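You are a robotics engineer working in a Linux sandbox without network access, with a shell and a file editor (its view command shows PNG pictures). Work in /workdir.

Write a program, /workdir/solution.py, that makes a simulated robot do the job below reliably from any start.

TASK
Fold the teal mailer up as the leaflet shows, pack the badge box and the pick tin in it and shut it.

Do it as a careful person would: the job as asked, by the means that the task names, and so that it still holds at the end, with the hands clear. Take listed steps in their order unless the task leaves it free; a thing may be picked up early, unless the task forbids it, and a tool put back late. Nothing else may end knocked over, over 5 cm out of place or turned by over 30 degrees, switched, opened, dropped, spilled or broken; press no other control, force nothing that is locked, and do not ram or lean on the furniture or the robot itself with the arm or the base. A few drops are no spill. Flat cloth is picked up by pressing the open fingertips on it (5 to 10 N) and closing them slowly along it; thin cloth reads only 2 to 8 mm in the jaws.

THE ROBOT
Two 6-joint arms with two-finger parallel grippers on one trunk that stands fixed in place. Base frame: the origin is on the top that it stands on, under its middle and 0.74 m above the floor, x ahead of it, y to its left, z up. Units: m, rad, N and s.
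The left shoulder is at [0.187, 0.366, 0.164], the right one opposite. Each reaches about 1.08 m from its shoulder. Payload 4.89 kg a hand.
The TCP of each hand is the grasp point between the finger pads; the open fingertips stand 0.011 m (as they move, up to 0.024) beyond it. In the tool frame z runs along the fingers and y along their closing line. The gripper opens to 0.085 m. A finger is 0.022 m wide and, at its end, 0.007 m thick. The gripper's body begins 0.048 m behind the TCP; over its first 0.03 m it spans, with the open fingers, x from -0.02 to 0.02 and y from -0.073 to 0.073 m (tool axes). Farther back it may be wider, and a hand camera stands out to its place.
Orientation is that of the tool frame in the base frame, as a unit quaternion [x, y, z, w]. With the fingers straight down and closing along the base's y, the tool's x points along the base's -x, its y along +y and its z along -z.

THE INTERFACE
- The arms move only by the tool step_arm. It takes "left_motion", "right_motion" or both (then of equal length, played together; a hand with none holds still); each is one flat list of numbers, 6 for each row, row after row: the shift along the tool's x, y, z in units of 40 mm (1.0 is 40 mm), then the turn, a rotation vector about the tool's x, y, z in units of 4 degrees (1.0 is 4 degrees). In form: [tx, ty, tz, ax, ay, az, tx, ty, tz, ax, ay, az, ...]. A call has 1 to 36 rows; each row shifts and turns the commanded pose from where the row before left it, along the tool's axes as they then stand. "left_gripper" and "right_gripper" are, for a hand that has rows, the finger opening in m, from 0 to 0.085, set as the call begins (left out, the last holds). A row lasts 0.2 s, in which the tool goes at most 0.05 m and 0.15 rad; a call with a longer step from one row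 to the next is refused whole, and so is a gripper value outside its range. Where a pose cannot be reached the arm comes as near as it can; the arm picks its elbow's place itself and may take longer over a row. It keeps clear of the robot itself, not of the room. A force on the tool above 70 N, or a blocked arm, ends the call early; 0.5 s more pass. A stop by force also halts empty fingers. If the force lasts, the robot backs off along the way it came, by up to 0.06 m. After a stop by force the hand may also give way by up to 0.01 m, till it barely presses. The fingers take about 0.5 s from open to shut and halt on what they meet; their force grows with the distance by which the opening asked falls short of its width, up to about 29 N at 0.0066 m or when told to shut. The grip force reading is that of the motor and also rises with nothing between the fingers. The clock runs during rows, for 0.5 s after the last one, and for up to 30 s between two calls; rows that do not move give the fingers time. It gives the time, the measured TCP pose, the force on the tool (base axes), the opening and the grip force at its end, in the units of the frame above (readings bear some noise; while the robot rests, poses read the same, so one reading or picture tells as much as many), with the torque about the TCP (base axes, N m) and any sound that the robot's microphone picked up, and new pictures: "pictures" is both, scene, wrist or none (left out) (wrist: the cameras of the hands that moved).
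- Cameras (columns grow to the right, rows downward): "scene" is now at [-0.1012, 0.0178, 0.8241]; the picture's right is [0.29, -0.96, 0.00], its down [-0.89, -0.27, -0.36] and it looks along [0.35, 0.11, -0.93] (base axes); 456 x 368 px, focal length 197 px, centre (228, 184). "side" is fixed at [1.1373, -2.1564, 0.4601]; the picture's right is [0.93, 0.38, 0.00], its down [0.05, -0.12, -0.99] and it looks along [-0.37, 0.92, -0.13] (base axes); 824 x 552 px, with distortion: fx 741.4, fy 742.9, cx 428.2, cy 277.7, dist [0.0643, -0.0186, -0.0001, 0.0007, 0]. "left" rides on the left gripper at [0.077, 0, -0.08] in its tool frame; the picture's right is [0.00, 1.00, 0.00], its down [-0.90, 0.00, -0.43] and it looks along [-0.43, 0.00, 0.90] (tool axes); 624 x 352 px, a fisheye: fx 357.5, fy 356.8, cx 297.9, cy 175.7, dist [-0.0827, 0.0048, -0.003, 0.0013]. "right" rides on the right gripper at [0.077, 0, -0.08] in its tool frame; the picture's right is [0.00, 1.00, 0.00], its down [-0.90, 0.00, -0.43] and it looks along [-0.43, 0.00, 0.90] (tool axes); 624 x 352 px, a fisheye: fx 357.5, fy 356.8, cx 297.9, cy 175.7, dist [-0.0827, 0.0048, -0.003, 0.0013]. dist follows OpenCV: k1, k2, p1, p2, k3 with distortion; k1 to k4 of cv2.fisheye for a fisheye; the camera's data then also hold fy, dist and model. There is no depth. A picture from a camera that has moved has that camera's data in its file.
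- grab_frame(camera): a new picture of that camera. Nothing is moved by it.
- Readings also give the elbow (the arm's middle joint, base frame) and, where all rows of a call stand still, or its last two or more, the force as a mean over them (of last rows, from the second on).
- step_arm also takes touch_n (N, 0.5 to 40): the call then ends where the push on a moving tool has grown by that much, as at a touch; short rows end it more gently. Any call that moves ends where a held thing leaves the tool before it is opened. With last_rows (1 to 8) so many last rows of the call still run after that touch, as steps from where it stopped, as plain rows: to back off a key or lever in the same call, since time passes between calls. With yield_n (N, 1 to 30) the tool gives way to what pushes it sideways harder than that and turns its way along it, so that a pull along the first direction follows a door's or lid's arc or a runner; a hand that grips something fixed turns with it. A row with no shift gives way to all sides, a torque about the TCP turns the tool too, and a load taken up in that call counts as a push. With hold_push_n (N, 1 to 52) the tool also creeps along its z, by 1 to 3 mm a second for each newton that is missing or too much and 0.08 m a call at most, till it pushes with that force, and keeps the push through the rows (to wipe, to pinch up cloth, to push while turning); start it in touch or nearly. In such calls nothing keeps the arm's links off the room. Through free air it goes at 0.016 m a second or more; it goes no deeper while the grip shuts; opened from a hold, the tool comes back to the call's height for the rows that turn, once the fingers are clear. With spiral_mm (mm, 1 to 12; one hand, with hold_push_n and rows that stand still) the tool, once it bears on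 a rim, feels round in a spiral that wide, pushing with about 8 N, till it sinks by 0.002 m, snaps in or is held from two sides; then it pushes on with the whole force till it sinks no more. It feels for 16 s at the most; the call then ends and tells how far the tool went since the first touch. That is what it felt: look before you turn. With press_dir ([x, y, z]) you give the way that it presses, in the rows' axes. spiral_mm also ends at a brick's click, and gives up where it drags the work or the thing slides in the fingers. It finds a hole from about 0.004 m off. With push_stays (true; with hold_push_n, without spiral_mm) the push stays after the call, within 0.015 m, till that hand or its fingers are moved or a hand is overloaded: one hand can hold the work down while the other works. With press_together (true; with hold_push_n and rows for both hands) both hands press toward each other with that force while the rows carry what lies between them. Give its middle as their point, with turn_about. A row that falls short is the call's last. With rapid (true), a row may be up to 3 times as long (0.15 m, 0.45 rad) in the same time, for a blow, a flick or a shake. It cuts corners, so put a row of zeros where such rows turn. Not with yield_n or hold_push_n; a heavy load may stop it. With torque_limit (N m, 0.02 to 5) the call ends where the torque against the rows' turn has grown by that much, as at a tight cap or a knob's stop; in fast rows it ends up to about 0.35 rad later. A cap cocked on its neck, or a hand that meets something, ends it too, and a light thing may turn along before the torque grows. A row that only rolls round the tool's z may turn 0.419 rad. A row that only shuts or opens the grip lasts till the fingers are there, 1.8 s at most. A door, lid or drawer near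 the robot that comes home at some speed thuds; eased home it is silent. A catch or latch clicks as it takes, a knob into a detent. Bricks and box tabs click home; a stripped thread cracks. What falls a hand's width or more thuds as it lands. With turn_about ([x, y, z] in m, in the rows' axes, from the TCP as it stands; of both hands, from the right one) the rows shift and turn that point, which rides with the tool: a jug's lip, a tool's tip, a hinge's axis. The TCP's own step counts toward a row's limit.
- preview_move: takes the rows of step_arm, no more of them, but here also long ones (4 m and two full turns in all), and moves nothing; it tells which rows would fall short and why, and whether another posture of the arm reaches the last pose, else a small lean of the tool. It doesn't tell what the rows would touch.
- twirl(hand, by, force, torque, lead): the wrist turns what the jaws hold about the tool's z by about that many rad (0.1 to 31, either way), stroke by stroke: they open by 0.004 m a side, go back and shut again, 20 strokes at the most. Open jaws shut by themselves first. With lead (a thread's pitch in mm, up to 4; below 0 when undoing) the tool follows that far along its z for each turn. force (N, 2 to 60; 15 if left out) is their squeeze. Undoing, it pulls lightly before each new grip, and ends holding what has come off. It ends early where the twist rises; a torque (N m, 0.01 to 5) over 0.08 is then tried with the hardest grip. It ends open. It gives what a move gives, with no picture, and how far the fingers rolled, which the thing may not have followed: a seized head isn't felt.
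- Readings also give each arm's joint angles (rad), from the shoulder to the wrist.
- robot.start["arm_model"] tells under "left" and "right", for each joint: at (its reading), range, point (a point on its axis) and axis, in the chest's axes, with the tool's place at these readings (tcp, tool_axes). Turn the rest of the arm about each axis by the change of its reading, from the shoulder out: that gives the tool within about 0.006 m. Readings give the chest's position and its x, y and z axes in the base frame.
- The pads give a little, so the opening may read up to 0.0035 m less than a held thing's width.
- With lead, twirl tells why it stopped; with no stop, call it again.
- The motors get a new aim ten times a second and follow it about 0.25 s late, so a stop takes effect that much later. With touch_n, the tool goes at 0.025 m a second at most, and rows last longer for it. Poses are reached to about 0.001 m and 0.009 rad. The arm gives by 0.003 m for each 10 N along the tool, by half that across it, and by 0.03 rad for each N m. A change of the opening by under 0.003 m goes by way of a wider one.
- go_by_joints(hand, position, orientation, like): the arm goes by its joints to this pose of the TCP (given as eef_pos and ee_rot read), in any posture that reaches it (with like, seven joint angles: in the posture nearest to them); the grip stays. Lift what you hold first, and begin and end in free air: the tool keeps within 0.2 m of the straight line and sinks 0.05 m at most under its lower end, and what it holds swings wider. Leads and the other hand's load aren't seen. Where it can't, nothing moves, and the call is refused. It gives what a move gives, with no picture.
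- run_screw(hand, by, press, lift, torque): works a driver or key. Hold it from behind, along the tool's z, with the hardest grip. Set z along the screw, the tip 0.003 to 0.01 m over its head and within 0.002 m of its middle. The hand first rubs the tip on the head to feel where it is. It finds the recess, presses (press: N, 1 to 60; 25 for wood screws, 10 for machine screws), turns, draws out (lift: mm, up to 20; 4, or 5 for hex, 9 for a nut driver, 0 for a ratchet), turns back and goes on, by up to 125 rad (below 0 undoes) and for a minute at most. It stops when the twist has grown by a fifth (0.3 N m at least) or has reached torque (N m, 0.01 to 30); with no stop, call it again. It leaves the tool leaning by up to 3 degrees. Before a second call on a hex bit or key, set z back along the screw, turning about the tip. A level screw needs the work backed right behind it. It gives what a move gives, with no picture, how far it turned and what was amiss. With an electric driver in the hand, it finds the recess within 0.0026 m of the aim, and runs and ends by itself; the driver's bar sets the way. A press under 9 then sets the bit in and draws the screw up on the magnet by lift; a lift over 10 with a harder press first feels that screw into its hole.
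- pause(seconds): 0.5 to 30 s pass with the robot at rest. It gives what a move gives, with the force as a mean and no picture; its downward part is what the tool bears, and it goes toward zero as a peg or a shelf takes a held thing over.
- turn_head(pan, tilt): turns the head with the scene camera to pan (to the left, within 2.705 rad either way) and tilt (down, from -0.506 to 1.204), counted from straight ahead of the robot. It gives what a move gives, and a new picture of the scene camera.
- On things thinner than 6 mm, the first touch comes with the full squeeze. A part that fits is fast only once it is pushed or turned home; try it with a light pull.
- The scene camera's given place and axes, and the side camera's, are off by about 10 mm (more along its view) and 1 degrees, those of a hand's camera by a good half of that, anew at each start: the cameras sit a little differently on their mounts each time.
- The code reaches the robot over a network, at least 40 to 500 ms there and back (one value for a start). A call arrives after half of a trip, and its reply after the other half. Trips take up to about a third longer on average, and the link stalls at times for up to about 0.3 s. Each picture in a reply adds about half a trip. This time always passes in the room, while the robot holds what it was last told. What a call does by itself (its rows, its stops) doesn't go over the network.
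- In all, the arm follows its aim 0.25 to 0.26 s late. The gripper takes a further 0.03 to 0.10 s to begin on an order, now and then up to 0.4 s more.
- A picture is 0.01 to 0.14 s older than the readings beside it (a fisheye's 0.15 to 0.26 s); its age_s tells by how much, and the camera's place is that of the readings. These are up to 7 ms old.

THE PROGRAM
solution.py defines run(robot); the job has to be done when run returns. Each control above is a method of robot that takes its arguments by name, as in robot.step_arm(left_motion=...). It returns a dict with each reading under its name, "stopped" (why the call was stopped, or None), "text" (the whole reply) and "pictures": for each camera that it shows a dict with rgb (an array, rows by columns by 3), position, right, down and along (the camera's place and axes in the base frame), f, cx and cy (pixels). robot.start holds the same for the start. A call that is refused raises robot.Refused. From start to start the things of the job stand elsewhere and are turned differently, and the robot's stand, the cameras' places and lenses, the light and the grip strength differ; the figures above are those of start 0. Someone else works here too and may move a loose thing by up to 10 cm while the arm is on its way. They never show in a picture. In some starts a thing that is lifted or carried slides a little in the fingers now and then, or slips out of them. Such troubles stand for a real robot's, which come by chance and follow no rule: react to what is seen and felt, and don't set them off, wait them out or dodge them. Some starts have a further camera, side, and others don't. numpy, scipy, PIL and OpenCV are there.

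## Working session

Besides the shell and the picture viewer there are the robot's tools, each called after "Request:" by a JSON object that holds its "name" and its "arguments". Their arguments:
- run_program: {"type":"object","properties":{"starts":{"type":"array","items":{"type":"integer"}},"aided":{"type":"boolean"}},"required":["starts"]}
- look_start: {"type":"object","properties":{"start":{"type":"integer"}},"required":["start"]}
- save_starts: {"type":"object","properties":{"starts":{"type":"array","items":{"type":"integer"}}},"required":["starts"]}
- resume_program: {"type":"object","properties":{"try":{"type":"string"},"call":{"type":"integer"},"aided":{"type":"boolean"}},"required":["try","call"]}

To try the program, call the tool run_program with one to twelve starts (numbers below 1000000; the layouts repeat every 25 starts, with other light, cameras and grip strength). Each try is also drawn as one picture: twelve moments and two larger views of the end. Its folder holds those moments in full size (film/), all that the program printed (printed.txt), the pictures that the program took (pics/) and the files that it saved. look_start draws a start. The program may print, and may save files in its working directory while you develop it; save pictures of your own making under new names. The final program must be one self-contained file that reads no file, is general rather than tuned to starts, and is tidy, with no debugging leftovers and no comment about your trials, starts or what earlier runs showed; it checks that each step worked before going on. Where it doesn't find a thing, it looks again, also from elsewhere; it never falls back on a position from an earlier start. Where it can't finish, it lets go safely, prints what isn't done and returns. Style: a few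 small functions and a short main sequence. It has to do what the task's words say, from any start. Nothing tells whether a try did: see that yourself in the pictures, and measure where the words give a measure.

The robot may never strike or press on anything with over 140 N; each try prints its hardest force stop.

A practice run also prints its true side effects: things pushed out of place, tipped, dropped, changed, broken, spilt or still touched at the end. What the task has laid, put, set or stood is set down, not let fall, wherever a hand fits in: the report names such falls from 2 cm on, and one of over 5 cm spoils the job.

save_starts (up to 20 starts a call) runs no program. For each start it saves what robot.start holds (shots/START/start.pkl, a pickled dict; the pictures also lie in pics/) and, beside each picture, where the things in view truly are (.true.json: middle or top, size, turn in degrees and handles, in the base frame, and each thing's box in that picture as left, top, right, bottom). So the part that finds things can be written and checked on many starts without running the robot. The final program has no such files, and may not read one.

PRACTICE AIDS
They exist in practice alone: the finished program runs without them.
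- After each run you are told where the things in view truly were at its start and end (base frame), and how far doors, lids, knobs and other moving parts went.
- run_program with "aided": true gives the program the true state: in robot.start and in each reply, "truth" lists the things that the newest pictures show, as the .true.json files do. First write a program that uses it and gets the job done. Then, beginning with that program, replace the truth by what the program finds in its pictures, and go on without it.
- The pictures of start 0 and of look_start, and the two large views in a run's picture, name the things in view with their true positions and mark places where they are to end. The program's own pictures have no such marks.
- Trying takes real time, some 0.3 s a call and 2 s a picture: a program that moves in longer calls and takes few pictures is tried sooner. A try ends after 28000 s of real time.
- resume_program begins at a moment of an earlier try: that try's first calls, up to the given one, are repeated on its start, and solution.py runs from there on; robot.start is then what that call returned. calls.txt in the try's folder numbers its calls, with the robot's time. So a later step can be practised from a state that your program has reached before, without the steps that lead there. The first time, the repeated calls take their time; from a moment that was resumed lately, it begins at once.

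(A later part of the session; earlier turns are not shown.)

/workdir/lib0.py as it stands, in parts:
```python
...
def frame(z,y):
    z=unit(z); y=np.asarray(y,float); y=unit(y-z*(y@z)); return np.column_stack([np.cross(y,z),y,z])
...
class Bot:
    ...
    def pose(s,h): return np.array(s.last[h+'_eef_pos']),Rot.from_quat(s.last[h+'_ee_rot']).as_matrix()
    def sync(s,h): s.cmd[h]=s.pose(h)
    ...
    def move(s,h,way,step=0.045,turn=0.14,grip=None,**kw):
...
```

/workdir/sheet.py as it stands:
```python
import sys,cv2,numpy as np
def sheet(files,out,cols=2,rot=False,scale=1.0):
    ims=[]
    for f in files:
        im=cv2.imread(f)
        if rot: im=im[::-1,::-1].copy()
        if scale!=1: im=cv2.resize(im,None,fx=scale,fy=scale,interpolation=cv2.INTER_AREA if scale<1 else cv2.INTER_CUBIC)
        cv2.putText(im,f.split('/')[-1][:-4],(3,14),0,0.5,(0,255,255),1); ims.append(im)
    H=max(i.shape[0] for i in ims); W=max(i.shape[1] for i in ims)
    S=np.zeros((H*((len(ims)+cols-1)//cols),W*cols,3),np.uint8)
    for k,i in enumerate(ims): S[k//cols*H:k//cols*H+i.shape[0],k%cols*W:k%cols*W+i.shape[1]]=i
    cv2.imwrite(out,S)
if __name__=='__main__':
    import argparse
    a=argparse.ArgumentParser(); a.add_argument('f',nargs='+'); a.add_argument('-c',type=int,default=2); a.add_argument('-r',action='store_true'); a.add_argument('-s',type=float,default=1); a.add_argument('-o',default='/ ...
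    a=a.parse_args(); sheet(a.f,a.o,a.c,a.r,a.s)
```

Request:
{"name": "run_program", "arguments": {"starts": [4], "aided": true}}

```text
start 4: the program ran to its end; ended at 29 s after 30 calls; force stops 0; side effects: none; picture: runs/005_start4/film.png
truly, at the start (base frame, m): teal mailer middle [0.301, 0.001, 0.002], turned 112.0 degrees; badge box middle [0.221, -0.269, 0.009], turned -117.0 degrees; teal mailer inside top [0.297, 0.0, 0.003], turned 112.0 degrees; pick tin middle [0.378, 0.355, 0.008], turned -39.0 degrees; teal mailer left inner wall middle [0.369, -0.163, 0.002], turned to 0.0 degrees (shut 90.0, open 0.0); teal mailer left front ear middle [0.415, -0.063, 0.002], turned to -0.0 degrees (shut 90.0, open 0.0); teal mailer left wall top middle [0.357, -0.133, 0.002], turned to 0.0 degrees (shut 90.0, open 0.0); teal mailer left outer wall middle [0.344, -0.103, 0.002], turned to -0.0 degrees (shut 90.0, open 0.0); teal mailer left back ear middle [0.266, -0.124, 0.002], turned to 0.0 degrees (shut 90.0, open 0.0); teal mailer front wall middle [0.377, 0.033, 0.002], turned to 0.0 degrees (shut 90.0, open 0.0)
truly, at the end (base frame, m): teal mailer middle [0.301, 0.001, 0.002], turned 112.0 degrees; badge box middle [0.221, -0.269, 0.009], turned -117.0 degrees; teal mailer inside top [0.297, 0.0, 0.003], turned 112.0 degrees; pick tin middle [0.378, 0.355, 0.008], turned -39.0 degrees; teal mailer lid middle [0.151, -0.06, 0.002], turned to -0.0 degrees (shut 90.0, open 0.0); teal mailer tuck flap middle [0.08, -0.09, 0.002], turned to -0.0 degrees (shut 90.0, open 0.0); teal mailer left lid wing middle [0.186, -0.147, 0.002], turned to 0.0 degrees (shut 90.0, open 0.0); teal mailer right lid wing middle [0.115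, 0.026, 0.002], turned to 0.0 degrees (shut 90.0, open 0.0); teal mailer back wall middle [0.225, -0.03, 0.002], turned to -0.0 degrees (shut 90.0, open 0.0); teal mailer left back ear middle [0.266, -0.124, 0.002], turned to 0.0 degrees (shut 90.0, open 0.0); teal mailer right back ear middle [0.187, 0.066, 0.002], turned to 0.0 degrees (shut 90.0, open 0.0); teal mailer left outer wall middle [0.344, -0.103, 0.002], turned to -0.0 degrees (shut 90.0, open 0.0); teal mailer right outer wall middle [0.258, 0.106, 0.002], turned to -0.0 degrees (shut 90.0, open 0.0); teal mailer left wall top middle [0.357, -0.133, 0.002], turned to 0.0 degrees (shut 90.0, open 0.0); teal mailer right wall top middle [0.245, 0.136, 0.002], turned to 0.0 degrees (shut 90.0, open 0.0); teal mailer left inner wall middle [0.369, -0.163, 0.002], turned to 0.0 degrees (shut 90.0, open 0.0)
truly, parts that move: teal mailer left inner wall turns from 90 (shut) to 0 (open) degrees: 0 at the start, 0 to 0 on the way, 0 at the end; teal mailer left front ear turns from 90 (shut) to 0 (open) degrees: -0 at the start, -0 to -0 on the way, -0 at the end; teal mailer left wall top turns from 90 (shut) to 0 (open) degrees: 0 at the start, 0 to 0 on the way, 0 at the end; teal mailer left outer wall turns from 90 (shut) to 0 (open) degrees: -0 at the start, -0 to -0 on the way, -0 at the end; teal mailer left back ear turns from 90 (shut) to 0 (open) degrees: 0 at the start, 0 to 0 on the way, 0 at the end; teal mailer front wall turns from 90 (shut) to 0 (open) degrees: 0 at the start, 0 to 0 on the way, 0 at the end; teal mailer back wall turns from 90 (shut) to 0 (open) degrees: -0 at the start, -0 to -0 on the way, -0 at the end; teal mailer right back ear turns from 90 (shut) to 0 (open) degrees: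 0 at the start, 0 to 0 on the way, 0 at the end
 mailer left outer wall', 'centre': [0.344, -0.103, 0.002], 'moves': 'turns', 'axis': [-0.92, -0.38, 0.0], 'pivot': [0.333, -0.076, 0.002], 'now': -0.0, 'shut_open': [90.0, 0.0]}
{'name': 'teal mailer right outer wall', 'centre': [0.258, 0.106, 0.002], 'moves': 'turns', 'axis': [0.92, 0.38, 0.0], 'pivot': [0.269, 0.078, 0.002], 'now': -0.0, 'shut_open': [90.0, 0.0]}
{'name': 'teal mailer lid', 'centre': [0.151, -0.06, 0.002], 'moves': 'turns', 'axis': [-0.38, 0.92, 0.0], 'pivot': [0.198, -0.041, 0.002], 'now': -0.0, 'shut_open': [90.0, 0.0]}
{'name': 'teal mailer left wall top', 'centre': [0.357, -0.133, 0.002], 'moves': 'turns', 'axis': [-0.92, -0.38, 0.0], 'pivot': [0.355, -0.13, 0.002], 'now': 0.0, 'shut_open': [90.0, 0.0]}
{'name': 'teal mailer right wall top', 'centre': [0.245, 0.136, 0.002], 'moves': 'turns', 'axis': [0.92, 0.38, 0.0], 'pivot': [0.247, 0.133, 0.002], 'now': 0.0, 'shut_open': [90.0, 0.0]}
{'name': 'teal mailer left front ear', 'centre': [0.415, -0.063, 0.002], 'handles': [[0.418, -0.081, 0.002]], 'moves': 'turns', 'axis': [-0.92, -0.38, 0.0], 'pivot': [0.408, -0.041, 0.002], 'now': -0.0, 'shut_open': [90.0, 0.0]}
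{'name': 'teal mailer right front ear', 'centre': [0.336, 0.127, 0.002], 'handles': [[0.326, 0.142, 0.002]], 'moves': 'turns', 'axis': [0.92, 0.38, 0.0], 'pivot': [0.347, 0.107, 0.002], 'now': -0.0, 'shut_open': [90.0, 0.0]}
{'name': 'teal mailer left lid wing', 'centre': [0.186, -0.147, 0.002], 'handles': [[0.184, -0.17, 0.002]], 'moves': 'turns', 'axis': [-0.92, -0.38, 0.0], 'pivot': [0.18, -0.126, 0.002], 'now': 0.0, 'shut_open': [90.0, 0.0]}
{'name': 'teal mailer left inner wall', 'centre': [0.369, -0.163, 0.002], 'handles': [[0.377, -0.183, 0.002]], 'moves': 'turns', 'axis': [-0.92, -0.38, 0.0], 'pivot': [0.358, -0.136, 0.002], 'now': 0.0, 'shut_open': [90.0, 0.0]}
{'name': 'teal mailer right inner wall', 'centre': [0.233, 0.166, 0.002], 'handles': [[0.225, 0.186, 0.002]], 'moves': 'turns', 'axis': [0.92, 0.38, 0.0], 'pivot': [0.244, 0.139, 0.002], 'now': 0.0, 'shut_open': [90.0, 0.0]}
{'name': 'teal mailer right lid wing', 'centre': [0.115, 0.026, 0.002], 'handles': [[0.097, 0.041, 0.002]], 'moves': 'turns', 'axis': [0.92, 0.38, 0.0], 'pivot': [0.125, 0.007, 0.002], 'now': 0.0, 'shut_open': [90.0, 0.0]}
{'name': 'teal mailer tuck flap', 'centre': [0.08, -0.09, 0.002], 'handles': [[0.063, -0.097, 0.002]], 'moves': 'turns', 'axis': [-0.38, 0.92, 0.0], 'pivot': [0.104, -0.08, 0.002], 'now': -0.0, 'shut_open': [90.0, 0.0]}
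```

```bash
cd /workdir; cat runs/005_start4/printed.txt | head -22|cut -c1-250; python3 sheet.py $(ls runs/005_start4/pics/*right.png | tail -10)
```

```text
[0.2678, -0.0129, 0.3139] [ 0.2685 -0.0121  0.3146] ['stopped', 'text', 'taken', 'truth', 'pictures']
[0.334, 0.0134, 0.147] [0.3334 0.0141 0.1446] ['stopped', 'text', 'taken', 'truth', 'pictures']
[0.3818, -0.1079, 0.0644] [ 0.3821 -0.1064  0.0646] ['stopped', 'text', 'taken', 'truth', 'pictures']
[0.2868, 0.134, 0.0662] [0.2847 0.1346 0.0646] ['stopped', 'text', 'taken', 'truth', 'pictures']
[0.39, 0.0378, 0.0647] [0.3891 0.0366 0.0646] ['stopped', 'text', 'taken', 'truth', 'pictures']
[0.2053, -0.0384, 0.0951] [ 0.2036 -0.0383  0.0946] ['stopped', 'text', 'taken', 'truth', 'pictures']
[0.2891, -0.09, 0.0447] [ 0.2892 -0.09    0.0446] ['stopped', 'text', 'taken', 'truth', 'pictures']
[0.4189, -0.0378, 0.0425] [ 0.419  -0.0376  0.0446] ['stopped', 'text', 'taken', 'truth', 'pictures']
[0.2014, -0.1145, 0.0452] [ 0.202  -0.1145  0.0446] ['stopped', 'text', 'taken', 'truth', 'pictures']
[0.1286, -0.0695, 0.0636] [ 0.1295 -0.0683  0.0646] ['stopped', 'text', 'taken', 'truth', 'pictures']
{'name': 'teal mailer', 'centre': [0.301, 0.001, 0.002], 'size': [0.166, 0.105, 0.003], 'yaw': 112.0, 'tilt': 0, 'foot_top_z': [0.0, 0.003]}
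{'name': 'badge box', 'centre': [0.221, -0.269, 0.009], 'size': [0.092, 0.05, 0.017], 'yaw': -117.0, 'tilt': 0, 'foot_top_z': [0.0, 0.017]}
{'name': 'teal mailer inside', 'top': [0.297, 0.0, 0.003], 'size': [0.122, 0.078], 'yaw': 112.0}
{'name': 'pick tin', 'centre': [0.378, 0.355, 0.008], 'size': [0.075, 0.046, 0.016], 'yaw': -39.0, 'tilt': 0, 'foot_top_z': [0.0, 0.016]}
{'name': 'teal mailer back wall', 'centre': [0.225, -0.03, 0.002], 'moves': 'turns', 'axis': [-0.38, 0.92, 0.0], 'pivot': [0.253, -0.019, 0.002], 'now': -0.0, 'shut_open': [90.0, 0.0]}
{'name': 'teal mailer left back ear', 'centre': [0.266, -0.124, 0.002], 'handles': [[0.276, -0.139, 0.002]], 'moves': 'turns', 'axis': [-0.92, -0.38, 0.0], 'pivot': [0.255, -0.104, 0.002], 'now': 0.0, 'shut_open': [90.0, 0.0]}
{'name': 'teal mailer right back ear', 'centre': [0.187, 0.066, 0.002], 'handles': [[0.184, 0.084, 0.002]], 'moves': 'turns', 'axis': [0.92, 0.38, 0.0], 'pivot': [0.194, 0.044, 0.002], 'now': 0.0, 'shut_open': [90.0, 0.0]}
{'name': 'teal mailer front wall', 'centre': [0.377, 0.033, 0.002], 'moves': 'turns', 'axis': [0.38, -0.92, 0.0], 'pivot': [0.35, 0.021, 0.002], 'now': 0.0, 'shut_open': [90.0, 0.0]}
{'name': 'teal mailer left outer wall', 'centre': [0.344, -0.103, 0.002], 'moves': 'turns', 'axis': [-0.92, -0.38, 0.0], 'pivot': [0.333, -0.076, 0.002], 'now': -0.0, 'shut_open': [90.0, 0.0]}
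{'name': 'teal mailer right outer wall', 'centre': [0.258, 0.106, 0.002], 'moves': 'turns', 'axis': [0.92, 0.38, 0.0], 'pivot': [0.269, 0.078, 0.002], 'now': -0.0, 'shut_open': [90.0, 0.0]}
{'name': 'teal mailer lid', 'centre': [0.151, -0.06, 0.002], 'moves': 'turns', 'axis': [-0.38, 0.92, 0.0], 'pivot': [0.198, -0.041, 0.002], 'now': -0.0, 'shut_open': [90.0, 0.0]}
{'name': 'teal mailer left wall top', 'centre': [0.357, -0.133, 0.002], 'moves': 'turns', 'axis': [-0.92, -0.38, 0.0], 'pivot': [0.355, -0.13, 0.002], 'now': 0.0, 'shut_open': [90.0, 0.0]}
```

View /workdir/tmp/s.png

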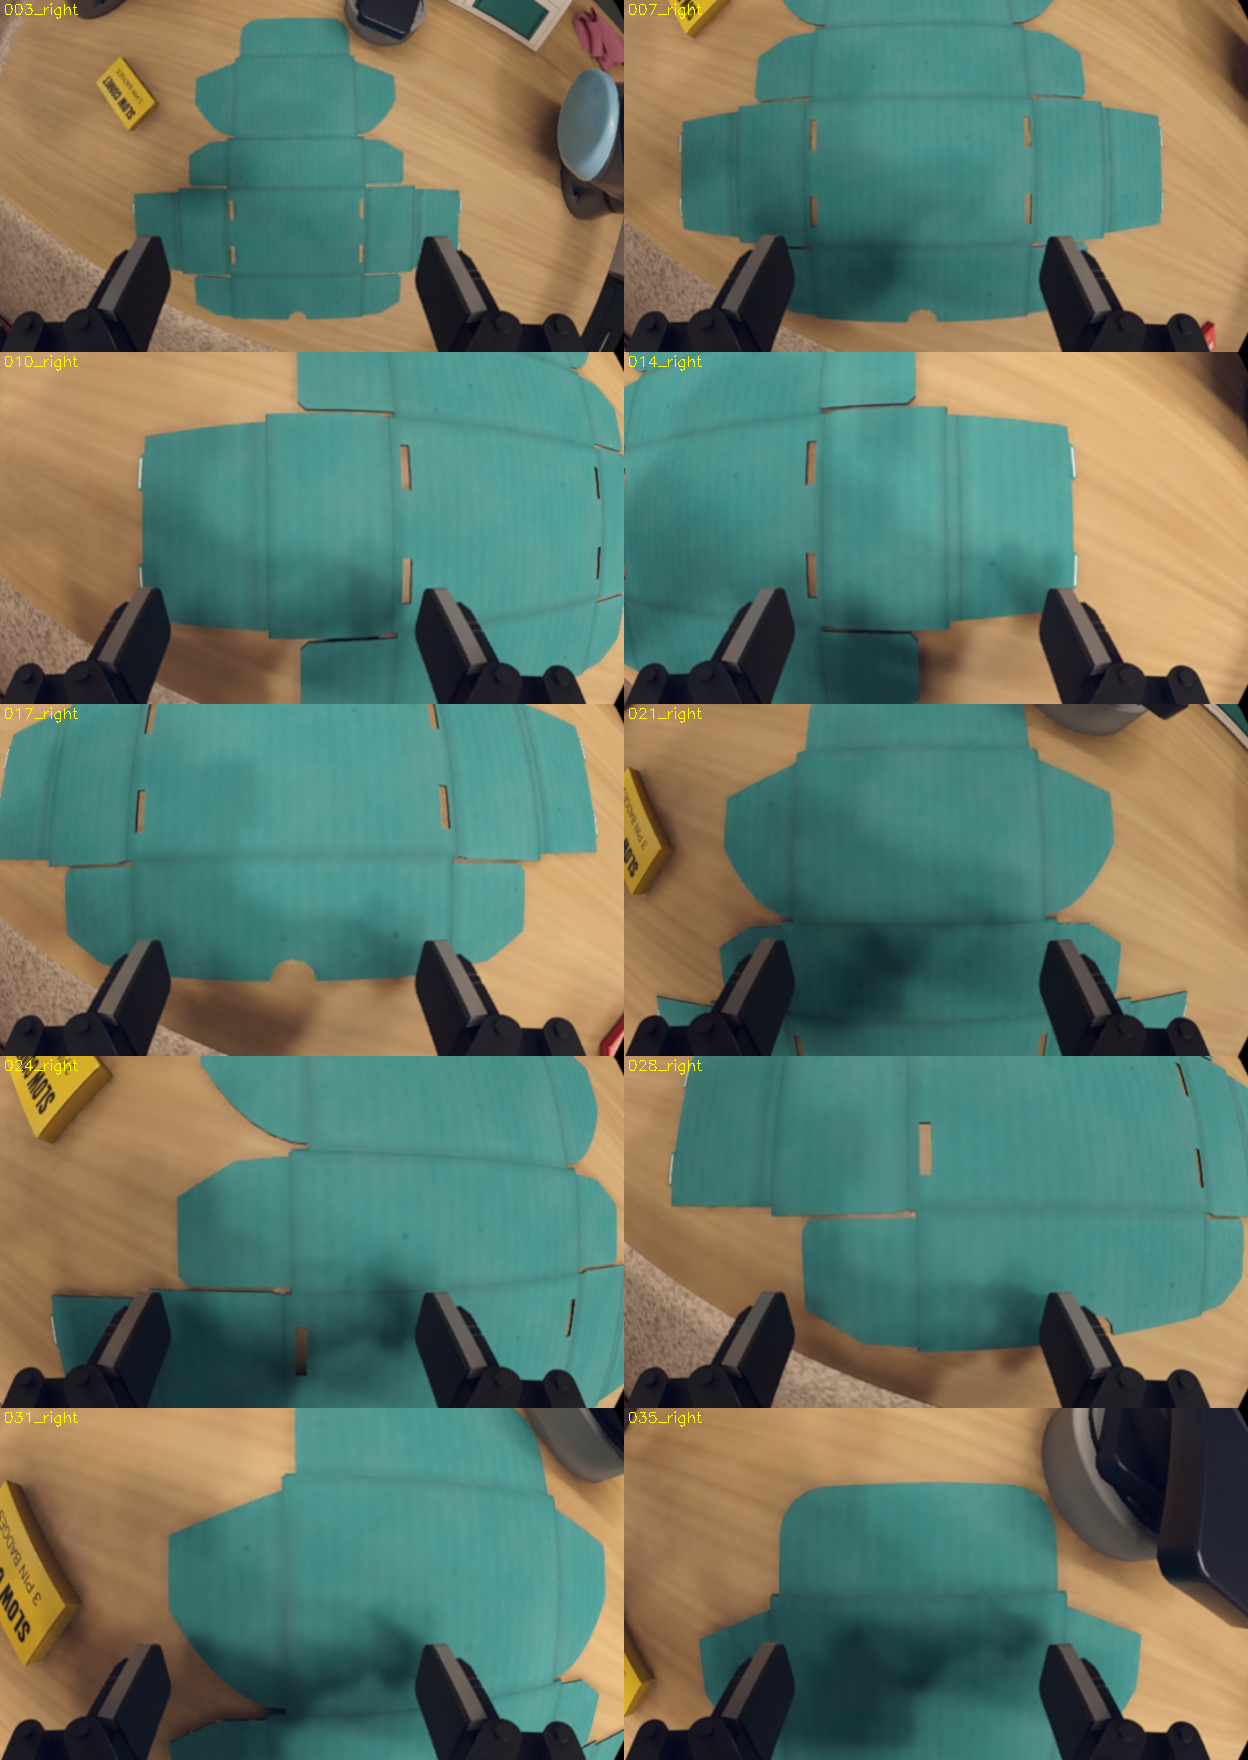

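```bash
cd /workdir; cat >> lib0.py <<'EOF'
def project(pic,P,corr=None):
    C=np.column_stack([pic['right'],pic['down'],pic['along']]); o=np.array(pic['position'])
    if corr is not None:
        o=o+C@corr[:3]; C=C@Rot.from_rotvec(corr[3:6]).as_matrix()
    q=(np.asarray(P)-o)@C
    x,y=q[...,0]/q[...,2],q[...,1]/q[...,2]
    m=pic.get('model'); r=np.hypot(x,y)+1e-12
    if m=='fisheye':
        k=pic['dist']; th=np.arctan2(np.hypot(q[...,0],q[...,1]),q[...,2]); t2=th*th
        s=th*(1+t2*(k[0]+t2*(k[1]+t2*(k[2]+t2*k[3]))))/(np.hypot(q[...,0],q[...,1])+1e-12); x,y=q[...,0]*s,q[...,1]*s
    elif m=='radial':
        k=pic['dist']; r2=r*r; s=1+r2*(k[0]+r2*(k[1]+r2*k[4])); x,y=x*s+2*k[2]*x*y+k[3]*(r2+2*x*x),y*s+k[2]*(r2+2*y*y)+2*k[3]*x*y
    return np.stack([pic['cx']+pic['f']*x,pic['cy']+pic.get('fy',pic['f'])*y],-1)
EOF
cat > rect.py <<'EOF'
exec(open('/workdir/lib0.py').read())
import pickle
from scipy.optimize import least_squares
S=[s['pictures']['right'] for s in pickle.load(open('runs/005_start4/shots.pkl','rb'))]
c=np.array([0.301,0.001,0.003]); a=np.radians(112.2); X=np.array([np.cos(a),np.sin(a),0]); Y=np.array([-X[1],X[0],0])
k=2500
xs=np.arange(-0.22,0.22,1/k); ys=np.arange(0.28,-0.13,-1/k)
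G=c+xs[None,:,None]*X+ys[:,None,None]*Y
def rect(p,corr,G=G):
    uv=project(p,G,corr).astype(np.float32)
    im=cv2.remap(p['rgb'],uv[...,0],uv[...,1],cv2.INTER_CUBIC)
    ok=(uv[...,0]>2)&(uv[...,0]<600)&(uv[...,1]>2)&(uv[...,1]<349)&~((uv[...,1]>225)&((uv[...,0]<185)|(uv[...,0]>405)))
    return im,ok,uv
def tealness(im):
    f=im.astype(np.float32)+4; return np.clip((f[...,1]-f[...,0])/(f[...,1]+f[...,0]),-0.1,0.2)
T=[cv2.GaussianBlur(tealness(p['rgb']),(0,0),1.2) for p in S]
Gs=G[::3,::3]
def res(corr):
    V=[];M=[]
    for p,t in zip(S,T):
        uv=project(p,Gs,corr).astype(np.float32)
        from scipy.ndimage import map_coordinates
        V.append(map_coordinates(t,[uv[...,1],uv[...,0]],order=1))
    V=np.array(V); m=(V*OK).sum(0)/np.maximum(OK.sum(0),1)
    return (V-m)[OK]
corr=np.zeros(6)
for it in range(2):
    OK=np.array([rect(p,corr,Gs)[1]&(np.linalg.norm(Gs[...,:2]-p['position'][:2],axis=-1)<p['position'][2]*0.75) for p in S])
    OK=np.array([cv2.erode(o.astype(np.uint8),np.ones((9,9)))>0 for o in OK])
    r=least_squares(lambda x:res((x-1)*0.01),corr*100+1,diff_step=0.01,max_nfev=15); corr=(r.x-1)*0.01; print(corr,r.cost)
np.save('tmp/corr4.npy',corr)
acc=0;W=0
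for p in S:
    im,ok,uv=rect(p,corr); d=np.linalg.norm(G-p['position'],axis=-1)
    w=ok*(1/d**6)*(p['position'][2]/d)**12+1e-9
    acc=acc+im*w[...,None]; W=W+w
out=(acc/W[...,None]).astype(np.uint8); np.save('tmp/flat.npy',out)
cv2.imwrite('tmp/flat.png',out[...,::-1])
EOF
python3 rect.py
```

```text
[-0.0005  0.0004  0.0029  0.0016  0.0034  0.0018] 9.127778253061043
[-0.0002  0.0005  0.0029  0.0017  0.0034  0.0018] 9.030903957466304
```

View /workdir/tmp/flat.png

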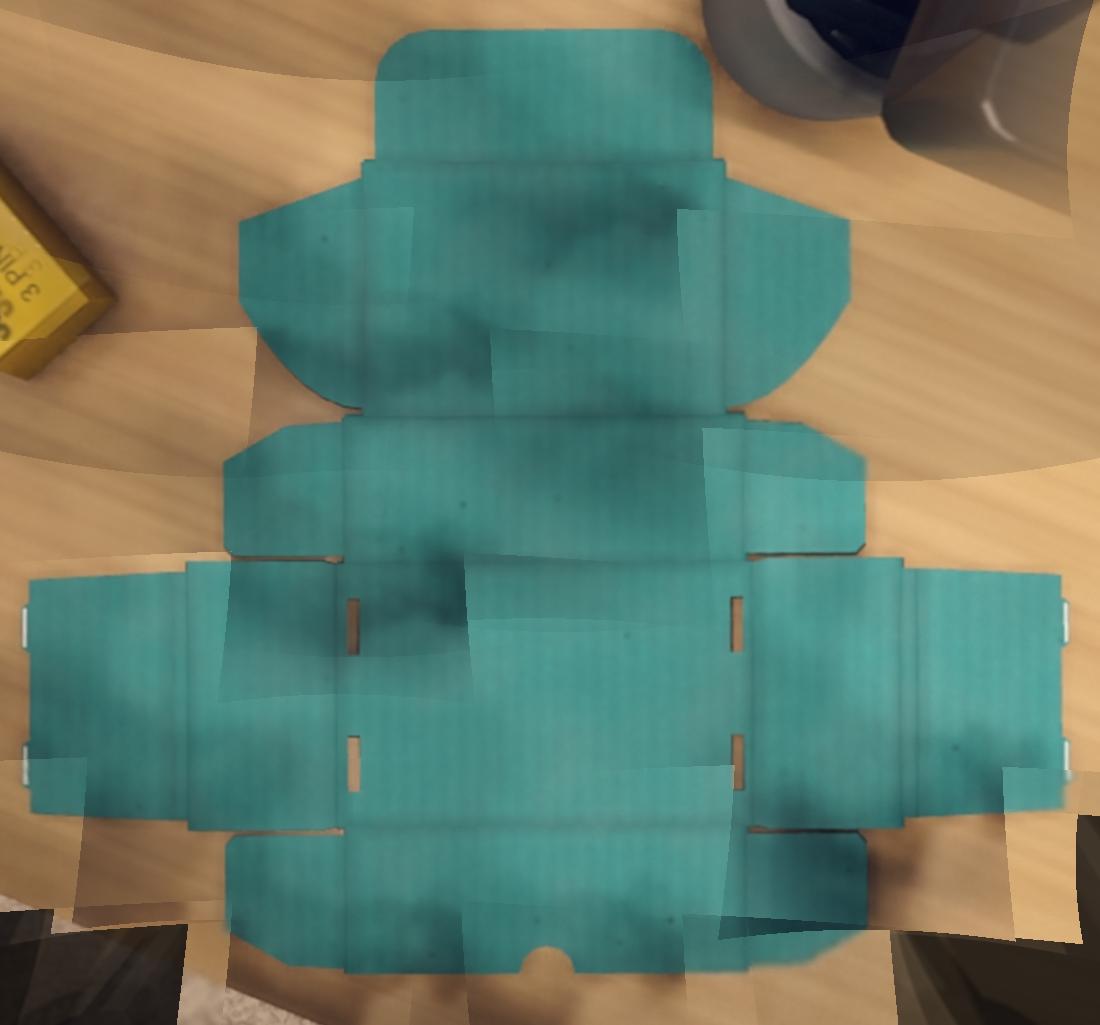

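```bash
cd /workdir; cat >> lib0.py <<'EOF'
SHORT={'left front ear':'eLF','right front ear':'eRF','left back ear':'eLB','right back ear':'eRB','front wall':'F','back wall':'B','left outer wall':'oL','right outer wall':'oR','left wall top':'tL','right wall top':'tR','left inner wall':'iL','right inner wall':'iR','lid':'lid','tuck flap':'tuck','left lid wing':'wL','right lid wing':'wR'}
def angles(r):
    return {SHORT[t['name'][12:]]:t['now'] for t in r.get('truth',[]) if 'moves' in t and t['name'][12:] in SHORT}
def thing(r,n):
    for t in r.get('truth',[]):
        if t['name']==n: return t
class Fr:
    def __init__(s,c,yaw):
        a=np.radians(yaw); s.c=np.array([c[0],c[1],0.]); s.R=np.array([[np.cos(a),-np.sin(a),0],[np.sin(a),np.cos(a),0],[0,0,1]])
    def P(s,*p): return s.c+s.R@np.array(p if len(p)==3 else p[0],float)/1000
    def V(s,*v): return s.R@np.array(v if len(v)==3 else v[0],float)
    def inv(s,p): return s.R.T@(np.asarray(p)-s.c)*1000
def show(b,M,tag,h='right',r=None):
    r=r or b.last; p,R=b.pose(h); m=thing(r,'teal mailer')
    print(tag,h[0],np.round(M.inv(p+R[:,2]*0.024),1),'F',np.round(M.R.T@b.last[h+'_force'],1),{k:v for k,v in angles(r).items() if abs(v)>0.4},m and (m['centre'],m['yaw'],m['tilt']))
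EOF
cat > solution.py <<'EOF'
exec(open('/workdir/lib0.py').read())
def run(robot):
    b=Bot(robot); M=Fr([0.3,0.002],112.4)
    def tip(h,p,R,**kw): return b.move(h,[(M.P(q)-R[:,2]*0.024,R) for q in p],**kw)
    t=np.radians(25)
    RL=frame(M.V(-np.sin(t),0,-np.cos(t)),M.V(1,0,0))
    tip('left',[(45,10,100),(45,10,20)],RL,grip=0.0)
    tip('left',[(45,10,-5)],RL,touch_n=4); show(b,M,'touch','left'); print(b.last['text'])
    b.last=robot.step_arm(left_motion=[0]*6*8,hold_push_n=15,push_stays=True); b.sync('left'); show(b,M,'hold','left')
    RR=frame(M.V(0,0,-1),M.V(0,1,0))
    if RR[:,0]@M.V(-1,0,0)<0: RR=frame(M.V(0,0,-1),M.V(0,-1,0))
    tip('right',[(-45,-124,100),(-45,-124,15)],RR,grip=0.0); show(b,M,'above')
    tip('right',[(-45,-124,-5)],RR,touch_n=3,step=0.002); show(b,M,'touch')
    b.last=robot.pause(seconds=0.5); show(b,M,'rest')
    z0=M.inv(b.pose('right')[0])[2]-24+1.0
    tip('right',[(-45,-124,z0)],RR); show(b,M,'up')
    tip('right',[(-45,-110,z0)],RR,touch_n=3,step=0.001); show(b,M,'edge')
    b.last=robot.pause(seconds=0.5); show(b,M,'rest',r=robot.grab_frame(camera='right'))
    y0=M.inv(b.pose('right')[0])[1]
    for a in [3,6,10,15,20,30,40]:
        A=np.radians(a)
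        tip('right',[(-45,y0+58.5*(1-np.cos(A))+0.5,z0+58.5*np.sin(A)),]*3,RR,step=0.004)
        show(b,M,f'a{a}',r=robot.grab_frame(camera='right'))
EOF
```

```text
(no output)
```

Request:
{"name": "run_program", "arguments": {"starts": [4], "aided": true}}

```text
start 4: the program ran to its end; ended at 31 s after 24 calls; force stops 0; side effects: mailer is still touched; picture: runs/006_start4/film.png
truly, at the start (base frame, m): teal mailer middle [0.301, 0.001, 0.002], turned 112.0 degrees; badge box middle [0.221, -0.269, 0.009], turned -117.0 degrees; teal mailer inside top [0.297, 0.0, 0.003], turned 112.0 degrees; pick tin middle [0.378, 0.355, 0.008], turned -39.0 degrees; teal mailer left inner wall middle [0.369, -0.163, 0.002], turned to 0.0 degrees (shut 90.0, open 0.0); teal mailer left front ear middle [0.415, -0.063, 0.002], turned to -0.0 degrees (shut 90.0, open 0.0); teal mailer left wall top middle [0.357, -0.133, 0.002], turned to 0.0 degrees (shut 90.0, open 0.0); teal mailer left outer wall middle [0.344, -0.103, 0.002], turned to -0.0 degrees (shut 90.0, open 0.0); teal mailer left back ear middle [0.266, -0.124, 0.002], turned to 0.0 degrees (shut 90.0, open 0.0); teal mailer front wall middle [0.377, 0.033, 0.002], turned to 0.0 degrees (shut 90.0, open 0.0)
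truly, at the end (base frame, m): teal mailer middle [0.302, 0.0, 0.002], turned 112.0 degrees; badge box middle [0.221, -0.269, 0.009], turned -117.0 degrees; teal mailer inside top [0.298, -0.002, 0.003], turned 112.0 degrees; pick tin middle [0.378, 0.355, 0.008], turned -39.0 degrees; teal mailer right outer wall middle [0.259, 0.104, 0.002], turned to 0.0 degrees (shut 90.0, open 0.0); teal mailer front wall middle [0.377, 0.031, 0.002], turned to 0.0 degrees (shut 90.0, open 0.0); teal mailer left front ear middle [0.415, -0.065, 0.002], turned to 0.0 degrees (shut 90.0, open 0.0); teal mailer right back ear middle [0.188, 0.065, 0.002], turned to 0.0 degrees (shut 90.0, open 0.0); teal mailer back wall middle [0.226, -0.031, 0.002], turned to 0.0 degrees (shut 90.0, open 0.0); teal mailer right wall top middle [0.247, 0.135, 0.002], turned to -0.0 degrees (shut 90.0, open 0.0); teal mailer right front ear middle [0.338, 0.125, 0.002], turned to 0.0 degrees (shut 90.0, open 0.0); teal mailer right inner wall middle [0.235, 0.165, 0.002], turned to -0.0 degrees (shut 90.0, open 0.0); teal mailer left outer wall middle [0.344, -0.105, 0.002], turned to 0.0 degrees (shut 90.0, open 0.0); teal mailer left wall top middle [0.357, -0.135, 0.002], turned to -0.0 degrees (shut 90.0, open 0.0); teal mailer right lid wing middle [0.116, 0.025, 0.002], turned to 0.0 degrees (shut 90.0, open 0.0); teal mailer lid middle [0.151, -0.062, 0.002], turned to -0.0 degrees (shut 90.0, open 0.0)
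truly, parts that move: teal mailer left inner wall turns from 90 (shut) to 0 (open) degrees: 0 at the start, 0 to 0 on the way, 0 at the end; teal mailer left front ear turns from 90 (shut) to 0 (open) degrees: -0 at the start, -0 to -0 on the way, 0 at the end; teal mailer left wall top turns from 90 (shut) to 0 (open) degrees: 0 at the start, 0 to 0 on the way, -0 at the end; teal mailer left outer wall turns from 90 (shut) to 0 (open) degrees: -0 at the start, -0 to -0 on the way, 0 at the end; teal mailer left back ear turns from 90 (shut) to 0 (open) degrees: 0 at the start, 0 to 0 on the way, 0 at the end; teal mailer front wall turns from 90 (shut) to 0 (open) degrees: 0 at the start, 0 to 0 on the way, 0 at the end; teal mailer right outer wall turns from 90 (shut) to 0 (open) degrees: -0 at the start, -0 to -0 on the way, 0 at the end; teal mailer right back ear turns from 90 (shut) to 0 (open) degrees: 0 at the start, 0 to 0 on the way, 0 at the end
 {} ([0.301, 0.002, 0.002], 112.0, 0)
time_s: 4.9
left_eef_pos: [0.2715, 0.0498, 0.0265]
left_ee_rot: [-0.191, 0.957, -0.213, 0.041]
left_force: [0.4, 0.2, 0.3]
left_torque: [-0.01, 0.01, 0.0]
left_finger_gap: 0.0
left_gripper_force: 25.6
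left_joint angles: [0.585, 0.187, 0.0, 2.634, 3.189, 1.328, 1.023]
left_elbow: [0.1205, 0.3722, 0.5828]
right_eef_pos: [0.6089, -0.2613, 0.2497]
right_ee_rot: [0.0, 1.0, 0.0, 0.0]
right_force: [0.2, 0.7, -0.3]
right_torque: [-0.04, 0.02, 0.01]
right_finger_gap: 0.0851
right_gripper_force: 0.1
right_joint angles: [0.044, 0.175, 0.0, 1.63, 1.805, 1.571, 0.044]
right_elbow: [0.1334, -0.4095, 0.5851]
left joints allow a turn about the tool's z of: [4.014, -1.92]
chest position: [-0.0001, 0.0002, 0.1641]
chest axes: [[1.0, 0.0, 0.0], [0.0, 1.0, 0.0], [0.0, 0.0, 1.0]]
head pan, tilt: [0.274, 1.201]
stopped in row 1 (left hand): the force on the tool changed by as much as was asked; the commanded pose now lies on the row's line, as far along as the tool got
hold l [42.6  8.1  3.4] F [ 5.1  0.7 14.3] {} ([0.302, 0.0, 0.002], 112.0, 0)
above r [ -42.1 -124.9   14.7] F [-0.5 -0.7  0.5] {} ([0.302, 0.0, 0.002], 112.0, 0)
stopped stopped in row 10 (right hand): the force on the tool changed by as much as was asked; the commanded pose now lies on the row's line, as far along as the tool got
touch r [ -46.  -124.1    0. ] F [-0.4 -0.8  1.1] {} ([0.302, 0.0, 0.002], 112.0, 0)
rest r [ -46.  -124.1    0. ] F [ 0.2 -0.5  0.1] {} ([0.302, 0.0, 0.002], 112.0, 0)
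up r [ -43.7 -124.4    1. ] F [ 0.5 -0.8 -0.5] {} ([0.302, 0.0, 0.002], 112.0, 0)
stopped stopped in row 10 (right hand): the force on the tool changed by as much as was asked; the commanded pose now lies on the row's line, as far along as the tool got
edge r [ -44.2 -116.3    2.4] F [0.8 0.5 2.6] {} ([0.302, 0.0, 0.002], 112.0, 0)
rest r [ -44.2 -116.3    2.1] F [-0.1  0.5  4.1] {} ([0.302, 0.0, 0.002], 112.0, 0)
a3 r [ -45.2 -115.6    2.9] F [-0.  -0.5  0.7] {} ([0.302, 0.0, 0.002], 112.0, 0)
a6 r [ -44.5 -115.7    4.8] F [-0.6 -1.4  0.2] {} ([0.302, 0.0, 0.002], 112.0, 0)
a10 r [ -44.  -114.3    9.8] F [ 0.3  0.6 -0.5] {} ([0.302, 0.0, 0.002], 112.0, 0)
a15 r [ -44.8 -113.5   14.5] F [ 0.6 -0.7 -0.5] {} ([0.302, 0.0, 0.002], 112.0, 0)
a20 r [ -45.5 -111.8   19.8] F [-0.3  0.  -0.4] {} ([0.302, 0.0, 0.002], 112.0, 0)
a30 r [ -46.  -107.8   28.2] F [ 0.3 -0.7  0.3] {} ([0.302, 0.0, 0.002], 112.0, 0)
a40 r [ -45.2 -103.    37.5] F [ 0.4 -0.2  0.7] {} ([0.302, 0.0, 0.002], 112.0, 0)
```

View /workdir/runs/006_start4/film.png

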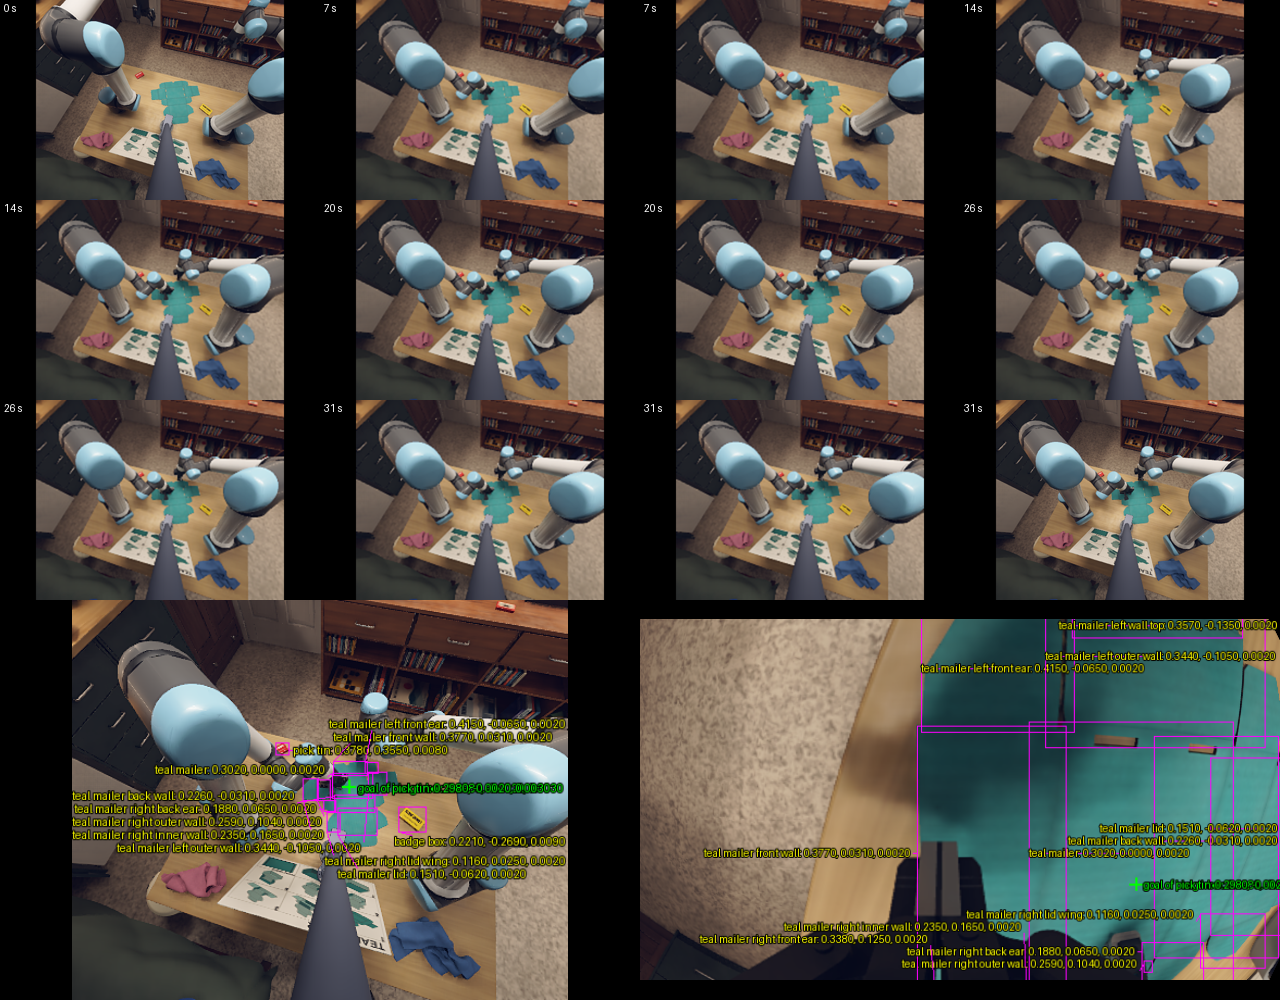

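```bash
cd /workdir; ls runs/006_start4/*; cat runs/006_start4/calls.txt | tr '\n' ';'; head -3 runs/006_start4/printed.txt
```

```text
runs/006_start4/calls.txt
runs/006_start4/film.png
runs/006_start4/printed.txt
runs/006_start4/solution.py

runs/006_start4/film:
00_0s.png
01_7s.png
02_7s.png
03_14s.png
04_14s.png
05_20s.png
06_20s.png
07_26s.png
08_26s.png
09_31s.png
10_31s.png
11_31s.png

runs/006_start4/pics:
000_left.json
000_left.png
000_right.json
000_right.png
000_scene.json
000_scene.png
000_side.json
000_side.png
013_right.json
013_right.png
015_right.json
015_right.png
017_right.json
017_right.png
019_right.json
019_right.png
022_right.json
022_right.png
024_right.json
024_right.png
026_right.json
026_right.png
029_right.json
029_right.png
1 3.2 s step_arm;2 4.9 s step_arm;3 7.2 s step_arm;4 11.2 s step_arm;5 13.9 s step_arm;6 15.0 s pause;7 15.8 s step_arm;8 18.5 s step_arm;9 19.6 s pause;10 19.7 s grab_frame;11 21.0 s step_arm;12 21.1 s grab_frame;13 22.4 s step_arm;14 22.5 s grab_frame;15 24.0 s step_arm;16 24.2 s grab_frame;17 25.7 s step_arm;18 25.8 s grab_frame;19 27.3 s step_arm;20 27.4 s grab_frame;21 29.1 s step_arm;22 29.2 s grab_frame;23 30.9 s step_arm;24 31.0 s grab_frame;stopped stopped in row 1 (left hand): the force on the tool changed by as much as was asked; the commanded pose now lies on the row's line, as far along as the tool got
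touch l [44.9  8.2  4.8] F [ 0.  -0.4  0.3] {} ([0.301, 0.002, 0.002], 112.0, 0)
time_s: 4.9
```

```bash
cd /workdir; cat > solution.py <<'EOF'
exec(open('/workdir/lib0.py').read())
def run(robot):
    b=Bot(robot); M=Fr([0.301,0.001],112.4)
    RR=frame(M.V(0,0,-1),M.V(0,1,0))
    if RR[:,0]@M.V(-1,0,0)<0: RR=frame(M.V(0,0,-1),M.V(0,-1,0))
    def tip(h,p,R,**kw): return b.move(h,[(M.P(q)-R[:,2]*0.024,R) for q in p],**kw)
    show(b,M,'start',r=robot.grab_frame(camera='right'))
    for y in np.arange(-124,-115.4,1.0):
        tip('right',[(-45,y,-0.6)]*3,RR); show(b,M,f'y{y}')
    y0=-116
    for a in [1,2,3,4,6,8,10,15,20,30,40]:
        A=np.radians(a)
        tip('right',[(-45,y0+58.5*(1-np.cos(A)),-0.6+58.5*np.sin(A)),]*3,RR,step=0.004)
        show(b,M,f'a{a}')
    robot.grab_frame(camera='right')
EOF
```

```text
(no output)
```

Request:
{"name": "resume_program", "arguments": {"try": "runs/006_start4", "call": 6, "aided": true}}

```text
start 4: the program ran to its end; ended at 41 s after 22 calls; force stops 0; side effects: mailer is still touched; picture: runs/007_start4/film.png
truly, at the start (base frame, m): teal mailer middle [0.301, 0.001, 0.002], turned 112.0 degrees; badge box middle [0.221, -0.269, 0.009], turned -117.0 degrees; teal mailer inside top [0.297, 0.0, 0.003], turned 112.0 degrees; pick tin middle [0.378, 0.355, 0.008], turned -39.0 degrees; teal mailer left inner wall middle [0.369, -0.163, 0.002], turned to 0.0 degrees (shut 90.0, open 0.0); teal mailer left front ear middle [0.415, -0.063, 0.002], turned to -0.0 degrees (shut 90.0, open 0.0); teal mailer left wall top middle [0.357, -0.133, 0.002], turned to 0.0 degrees (shut 90.0, open 0.0); teal mailer left outer wall middle [0.344, -0.103, 0.002], turned to -0.0 degrees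 (shut 90.0, open 0.0); teal mailer left back ear middle [0.266, -0.124, 0.002], turned to 0.0 degrees (shut 90.0, open 0.0); teal mailer front wall middle [0.377, 0.033, 0.002], turned to 0.0 degrees (shut 90.0, open 0.0)
truly, at the end (base frame, m): teal mailer middle [0.301, -0.001, 0.002], turned 112.0 degrees; badge box middle [0.221, -0.269, 0.009], turned -117.0 degrees; teal mailer inside top [0.298, -0.002, 0.003], turned 112.0 degrees; pick tin middle [0.378, 0.355, 0.008], turned -39.0 degrees; teal mailer right outer wall middle [0.259, 0.104, 0.002], turned to 0.0 degrees (shut 90.0, open 0.0); teal mailer front wall middle [0.377, 0.029, 0.002], turned to 1.0 degrees (shut 90.0, open 0.0); teal mailer left front ear middle [0.414, -0.067, 0.002], turned to -0.0 degrees (shut 90.0, open 0.0); teal mailer right back ear middle [0.188, 0.065, 0.002], turned to 0.0 degrees (shut 90.0, open 0.0); teal mailer back wall middle [0.225, -0.031, 0.002], turned to 0.0 degrees (shut 90.0, open 0.0); teal mailer right wall top middle [0.247, 0.135, 0.002], turned to -0.0 degrees (shut 90.0, open 0.0); teal mailer right front ear middle [0.338, 0.125, 0.002], turned to 0.0 degrees (shut 90.0, open 0.0); teal mailer right inner wall middle [0.235, 0.165, 0.002], turned to -0.0 degrees (shut 90.0, open 0.0); teal mailer left outer wall middle [0.343, -0.106, 0.002], turned to 0.0 degrees (shut 90.0, open 0.0); teal mailer left wall top middle [0.355, -0.136, 0.002], turned to -0.0 degrees (shut 90.0, open 0.0); teal mailer right lid wing middle [0.115, 0.026, 0.002], turned to 0.0 degrees (shut 90.0, open 0.0); teal mailer lid middle [0.15, -0.061, 0.002], turned to -0.0 degrees (shut 90.0, open 0.0)
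truly, parts that move: teal mailer left inner wall turns from 90 (shut) to 0 (open) degrees: 0 at the start, 0 to 0 on the way, 0 at the end; teal mailer left front ear turns from 90 (shut) to 0 (open) degrees: -0 at the start, -0 to -0 on the way, -0 at the end; teal mailer left wall top turns from 90 (shut) to 0 (open) degrees: 0 at the start, 0 to 0 on the way, -0 at the end; teal mailer left outer wall turns from 90 (shut) to 0 (open) degrees: -0 at the start, -0 to -0 on the way, 0 at the end; teal mailer left back ear turns from 90 (shut) to 0 (open) degrees: 0 at the start, 0 to 0 on the way, 0 at the end; teal mailer front wall turns from 90 (shut) to 0 (open) degrees: 0 at the start, 0 to 3.1 on the way, 1 at the end; teal mailer right outer wall turns from 90 (shut) to 0 (open) degrees: -0 at the start, -0 to -0 on the way, 0 at the end; teal mailer right back ear turns from 90 (shut) to 0 (open) degrees: 0 at the start, 0 to 0 on the way, 0 at the end
start r [ -44.4 -123.8    0. ] F [ 0.3 -0.3  0.2] {} ([0.302, 0.0, 0.002], 112.0, 0)
y-124.0 r [ -44.4 -123.9    0. ] F [-0.6  0.   0.5] {} ([0.302, 0.0, 0.002], 112.0, 0)
y-123.0 r [ -44.4 -123.3    0.1] F [-0.1 -1.4  2.8] {} ([0.302, 0.0, 0.002], 112.0, 0)
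y-122.0 r [ -44.2 -122.4   -0.1] F [ 0.7 -1.4  2.6] {} ([0.302, 0.0, 0.002], 112.0, 0)
y-121.0 r [ -44.1 -120.8   -0.1] F [-0.7 -0.2  3. ] {} ([0.302, 0.0, 0.002], 112.0, 0)
y-120.0 r [ -43.7 -119.7   -0.1] F [-0.7 -0.7  3.1] {} ([0.302, 0.0, 0.002], 112.0, 0)
y-119.0 r [ -44.4 -118.6   -0.1] F [ 0.7 -1.3  2.8] {} ([0.302, 0.0, 0.002], 112.0, 0)
y-118.0 r [ -44.4 -118.2    0. ] F [-0.5 -1.5  3.6] {} ([0.302, 0.0, 0.002], 112.0, 0)
y-117.0 r [ -44.9 -117.4    0. ] F [ 0.8 -3.8  2.6] {} ([0.302, 0.0, 0.002], 112.0, 0)
y-116.0 r [ -45.  -117.2    0. ] F [-0.6 -5.7  2.3] {} ([0.302, 0.0, 0.002], 112.0, 0)
a1 r [ -45.2 -117.     0.9] F [-1.1 -4.1  0. ] {'F': 1.0} ([0.302, 0.0, 0.002], 112.0, 0)
a2 r [ -45.6 -116.     2. ] F [-2.2 -5.9 -0.7] {'F': 1.9} ([0.301, -0.001, 0.002], 112.0, 0)
a3 r [ -45.6 -116.2    2.5] F [-1.9 -4.2 -0.5] {'F': 2.5} ([0.301, -0.001, 0.002], 112.0, 0)
a4 r [ -45.4 -115.8    3.6] F [-0.8 -3.  -0.8] {'F': 3.1} ([0.301, -0.001, 0.002], 112.0, 0)
a6 r [ -44.4 -115.9    5.6] F [-0.8  0.8 -0.1] {'F': 1.0} ([0.301, -0.001, 0.002], 112.0, 0)
a8 r [ -44.4 -115.5    7.3] F [0.1 0.1 0. ] {'F': 1.0} ([0.301, -0.001, 0.002], 112.0, 0)
a10 r [ -44.3 -114.3    9.8] F [-0.1  0.1 -0.3] {'F': 1.0} ([0.301, -0.001, 0.002], 112.0, 0)
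a15 r [ -44.5 -113.9   15. ] F [-0.3 -0.1  0.1] {'F': 1.0} ([0.301, -0.001, 0.002], 112.0, 0)
a20 r [ -44.3 -112.3   19.7] F [0.6 0.2 0.1] {'F': 1.0} ([0.301, -0.001, 0.002], 112.0, 0)
a30 r [ -44.  -107.6   29.4] F [0.7 0.6 0.4] {'F': 1.0} ([0.301, -0.001, 0.002], 112.0, 0)
a40 r [ -44.5 -101.1   37.6] F [ 0.3 -0.6 -0.1] {'F': 1.0} ([0.301, -0.001, 0.002], 112.0, 0)
```

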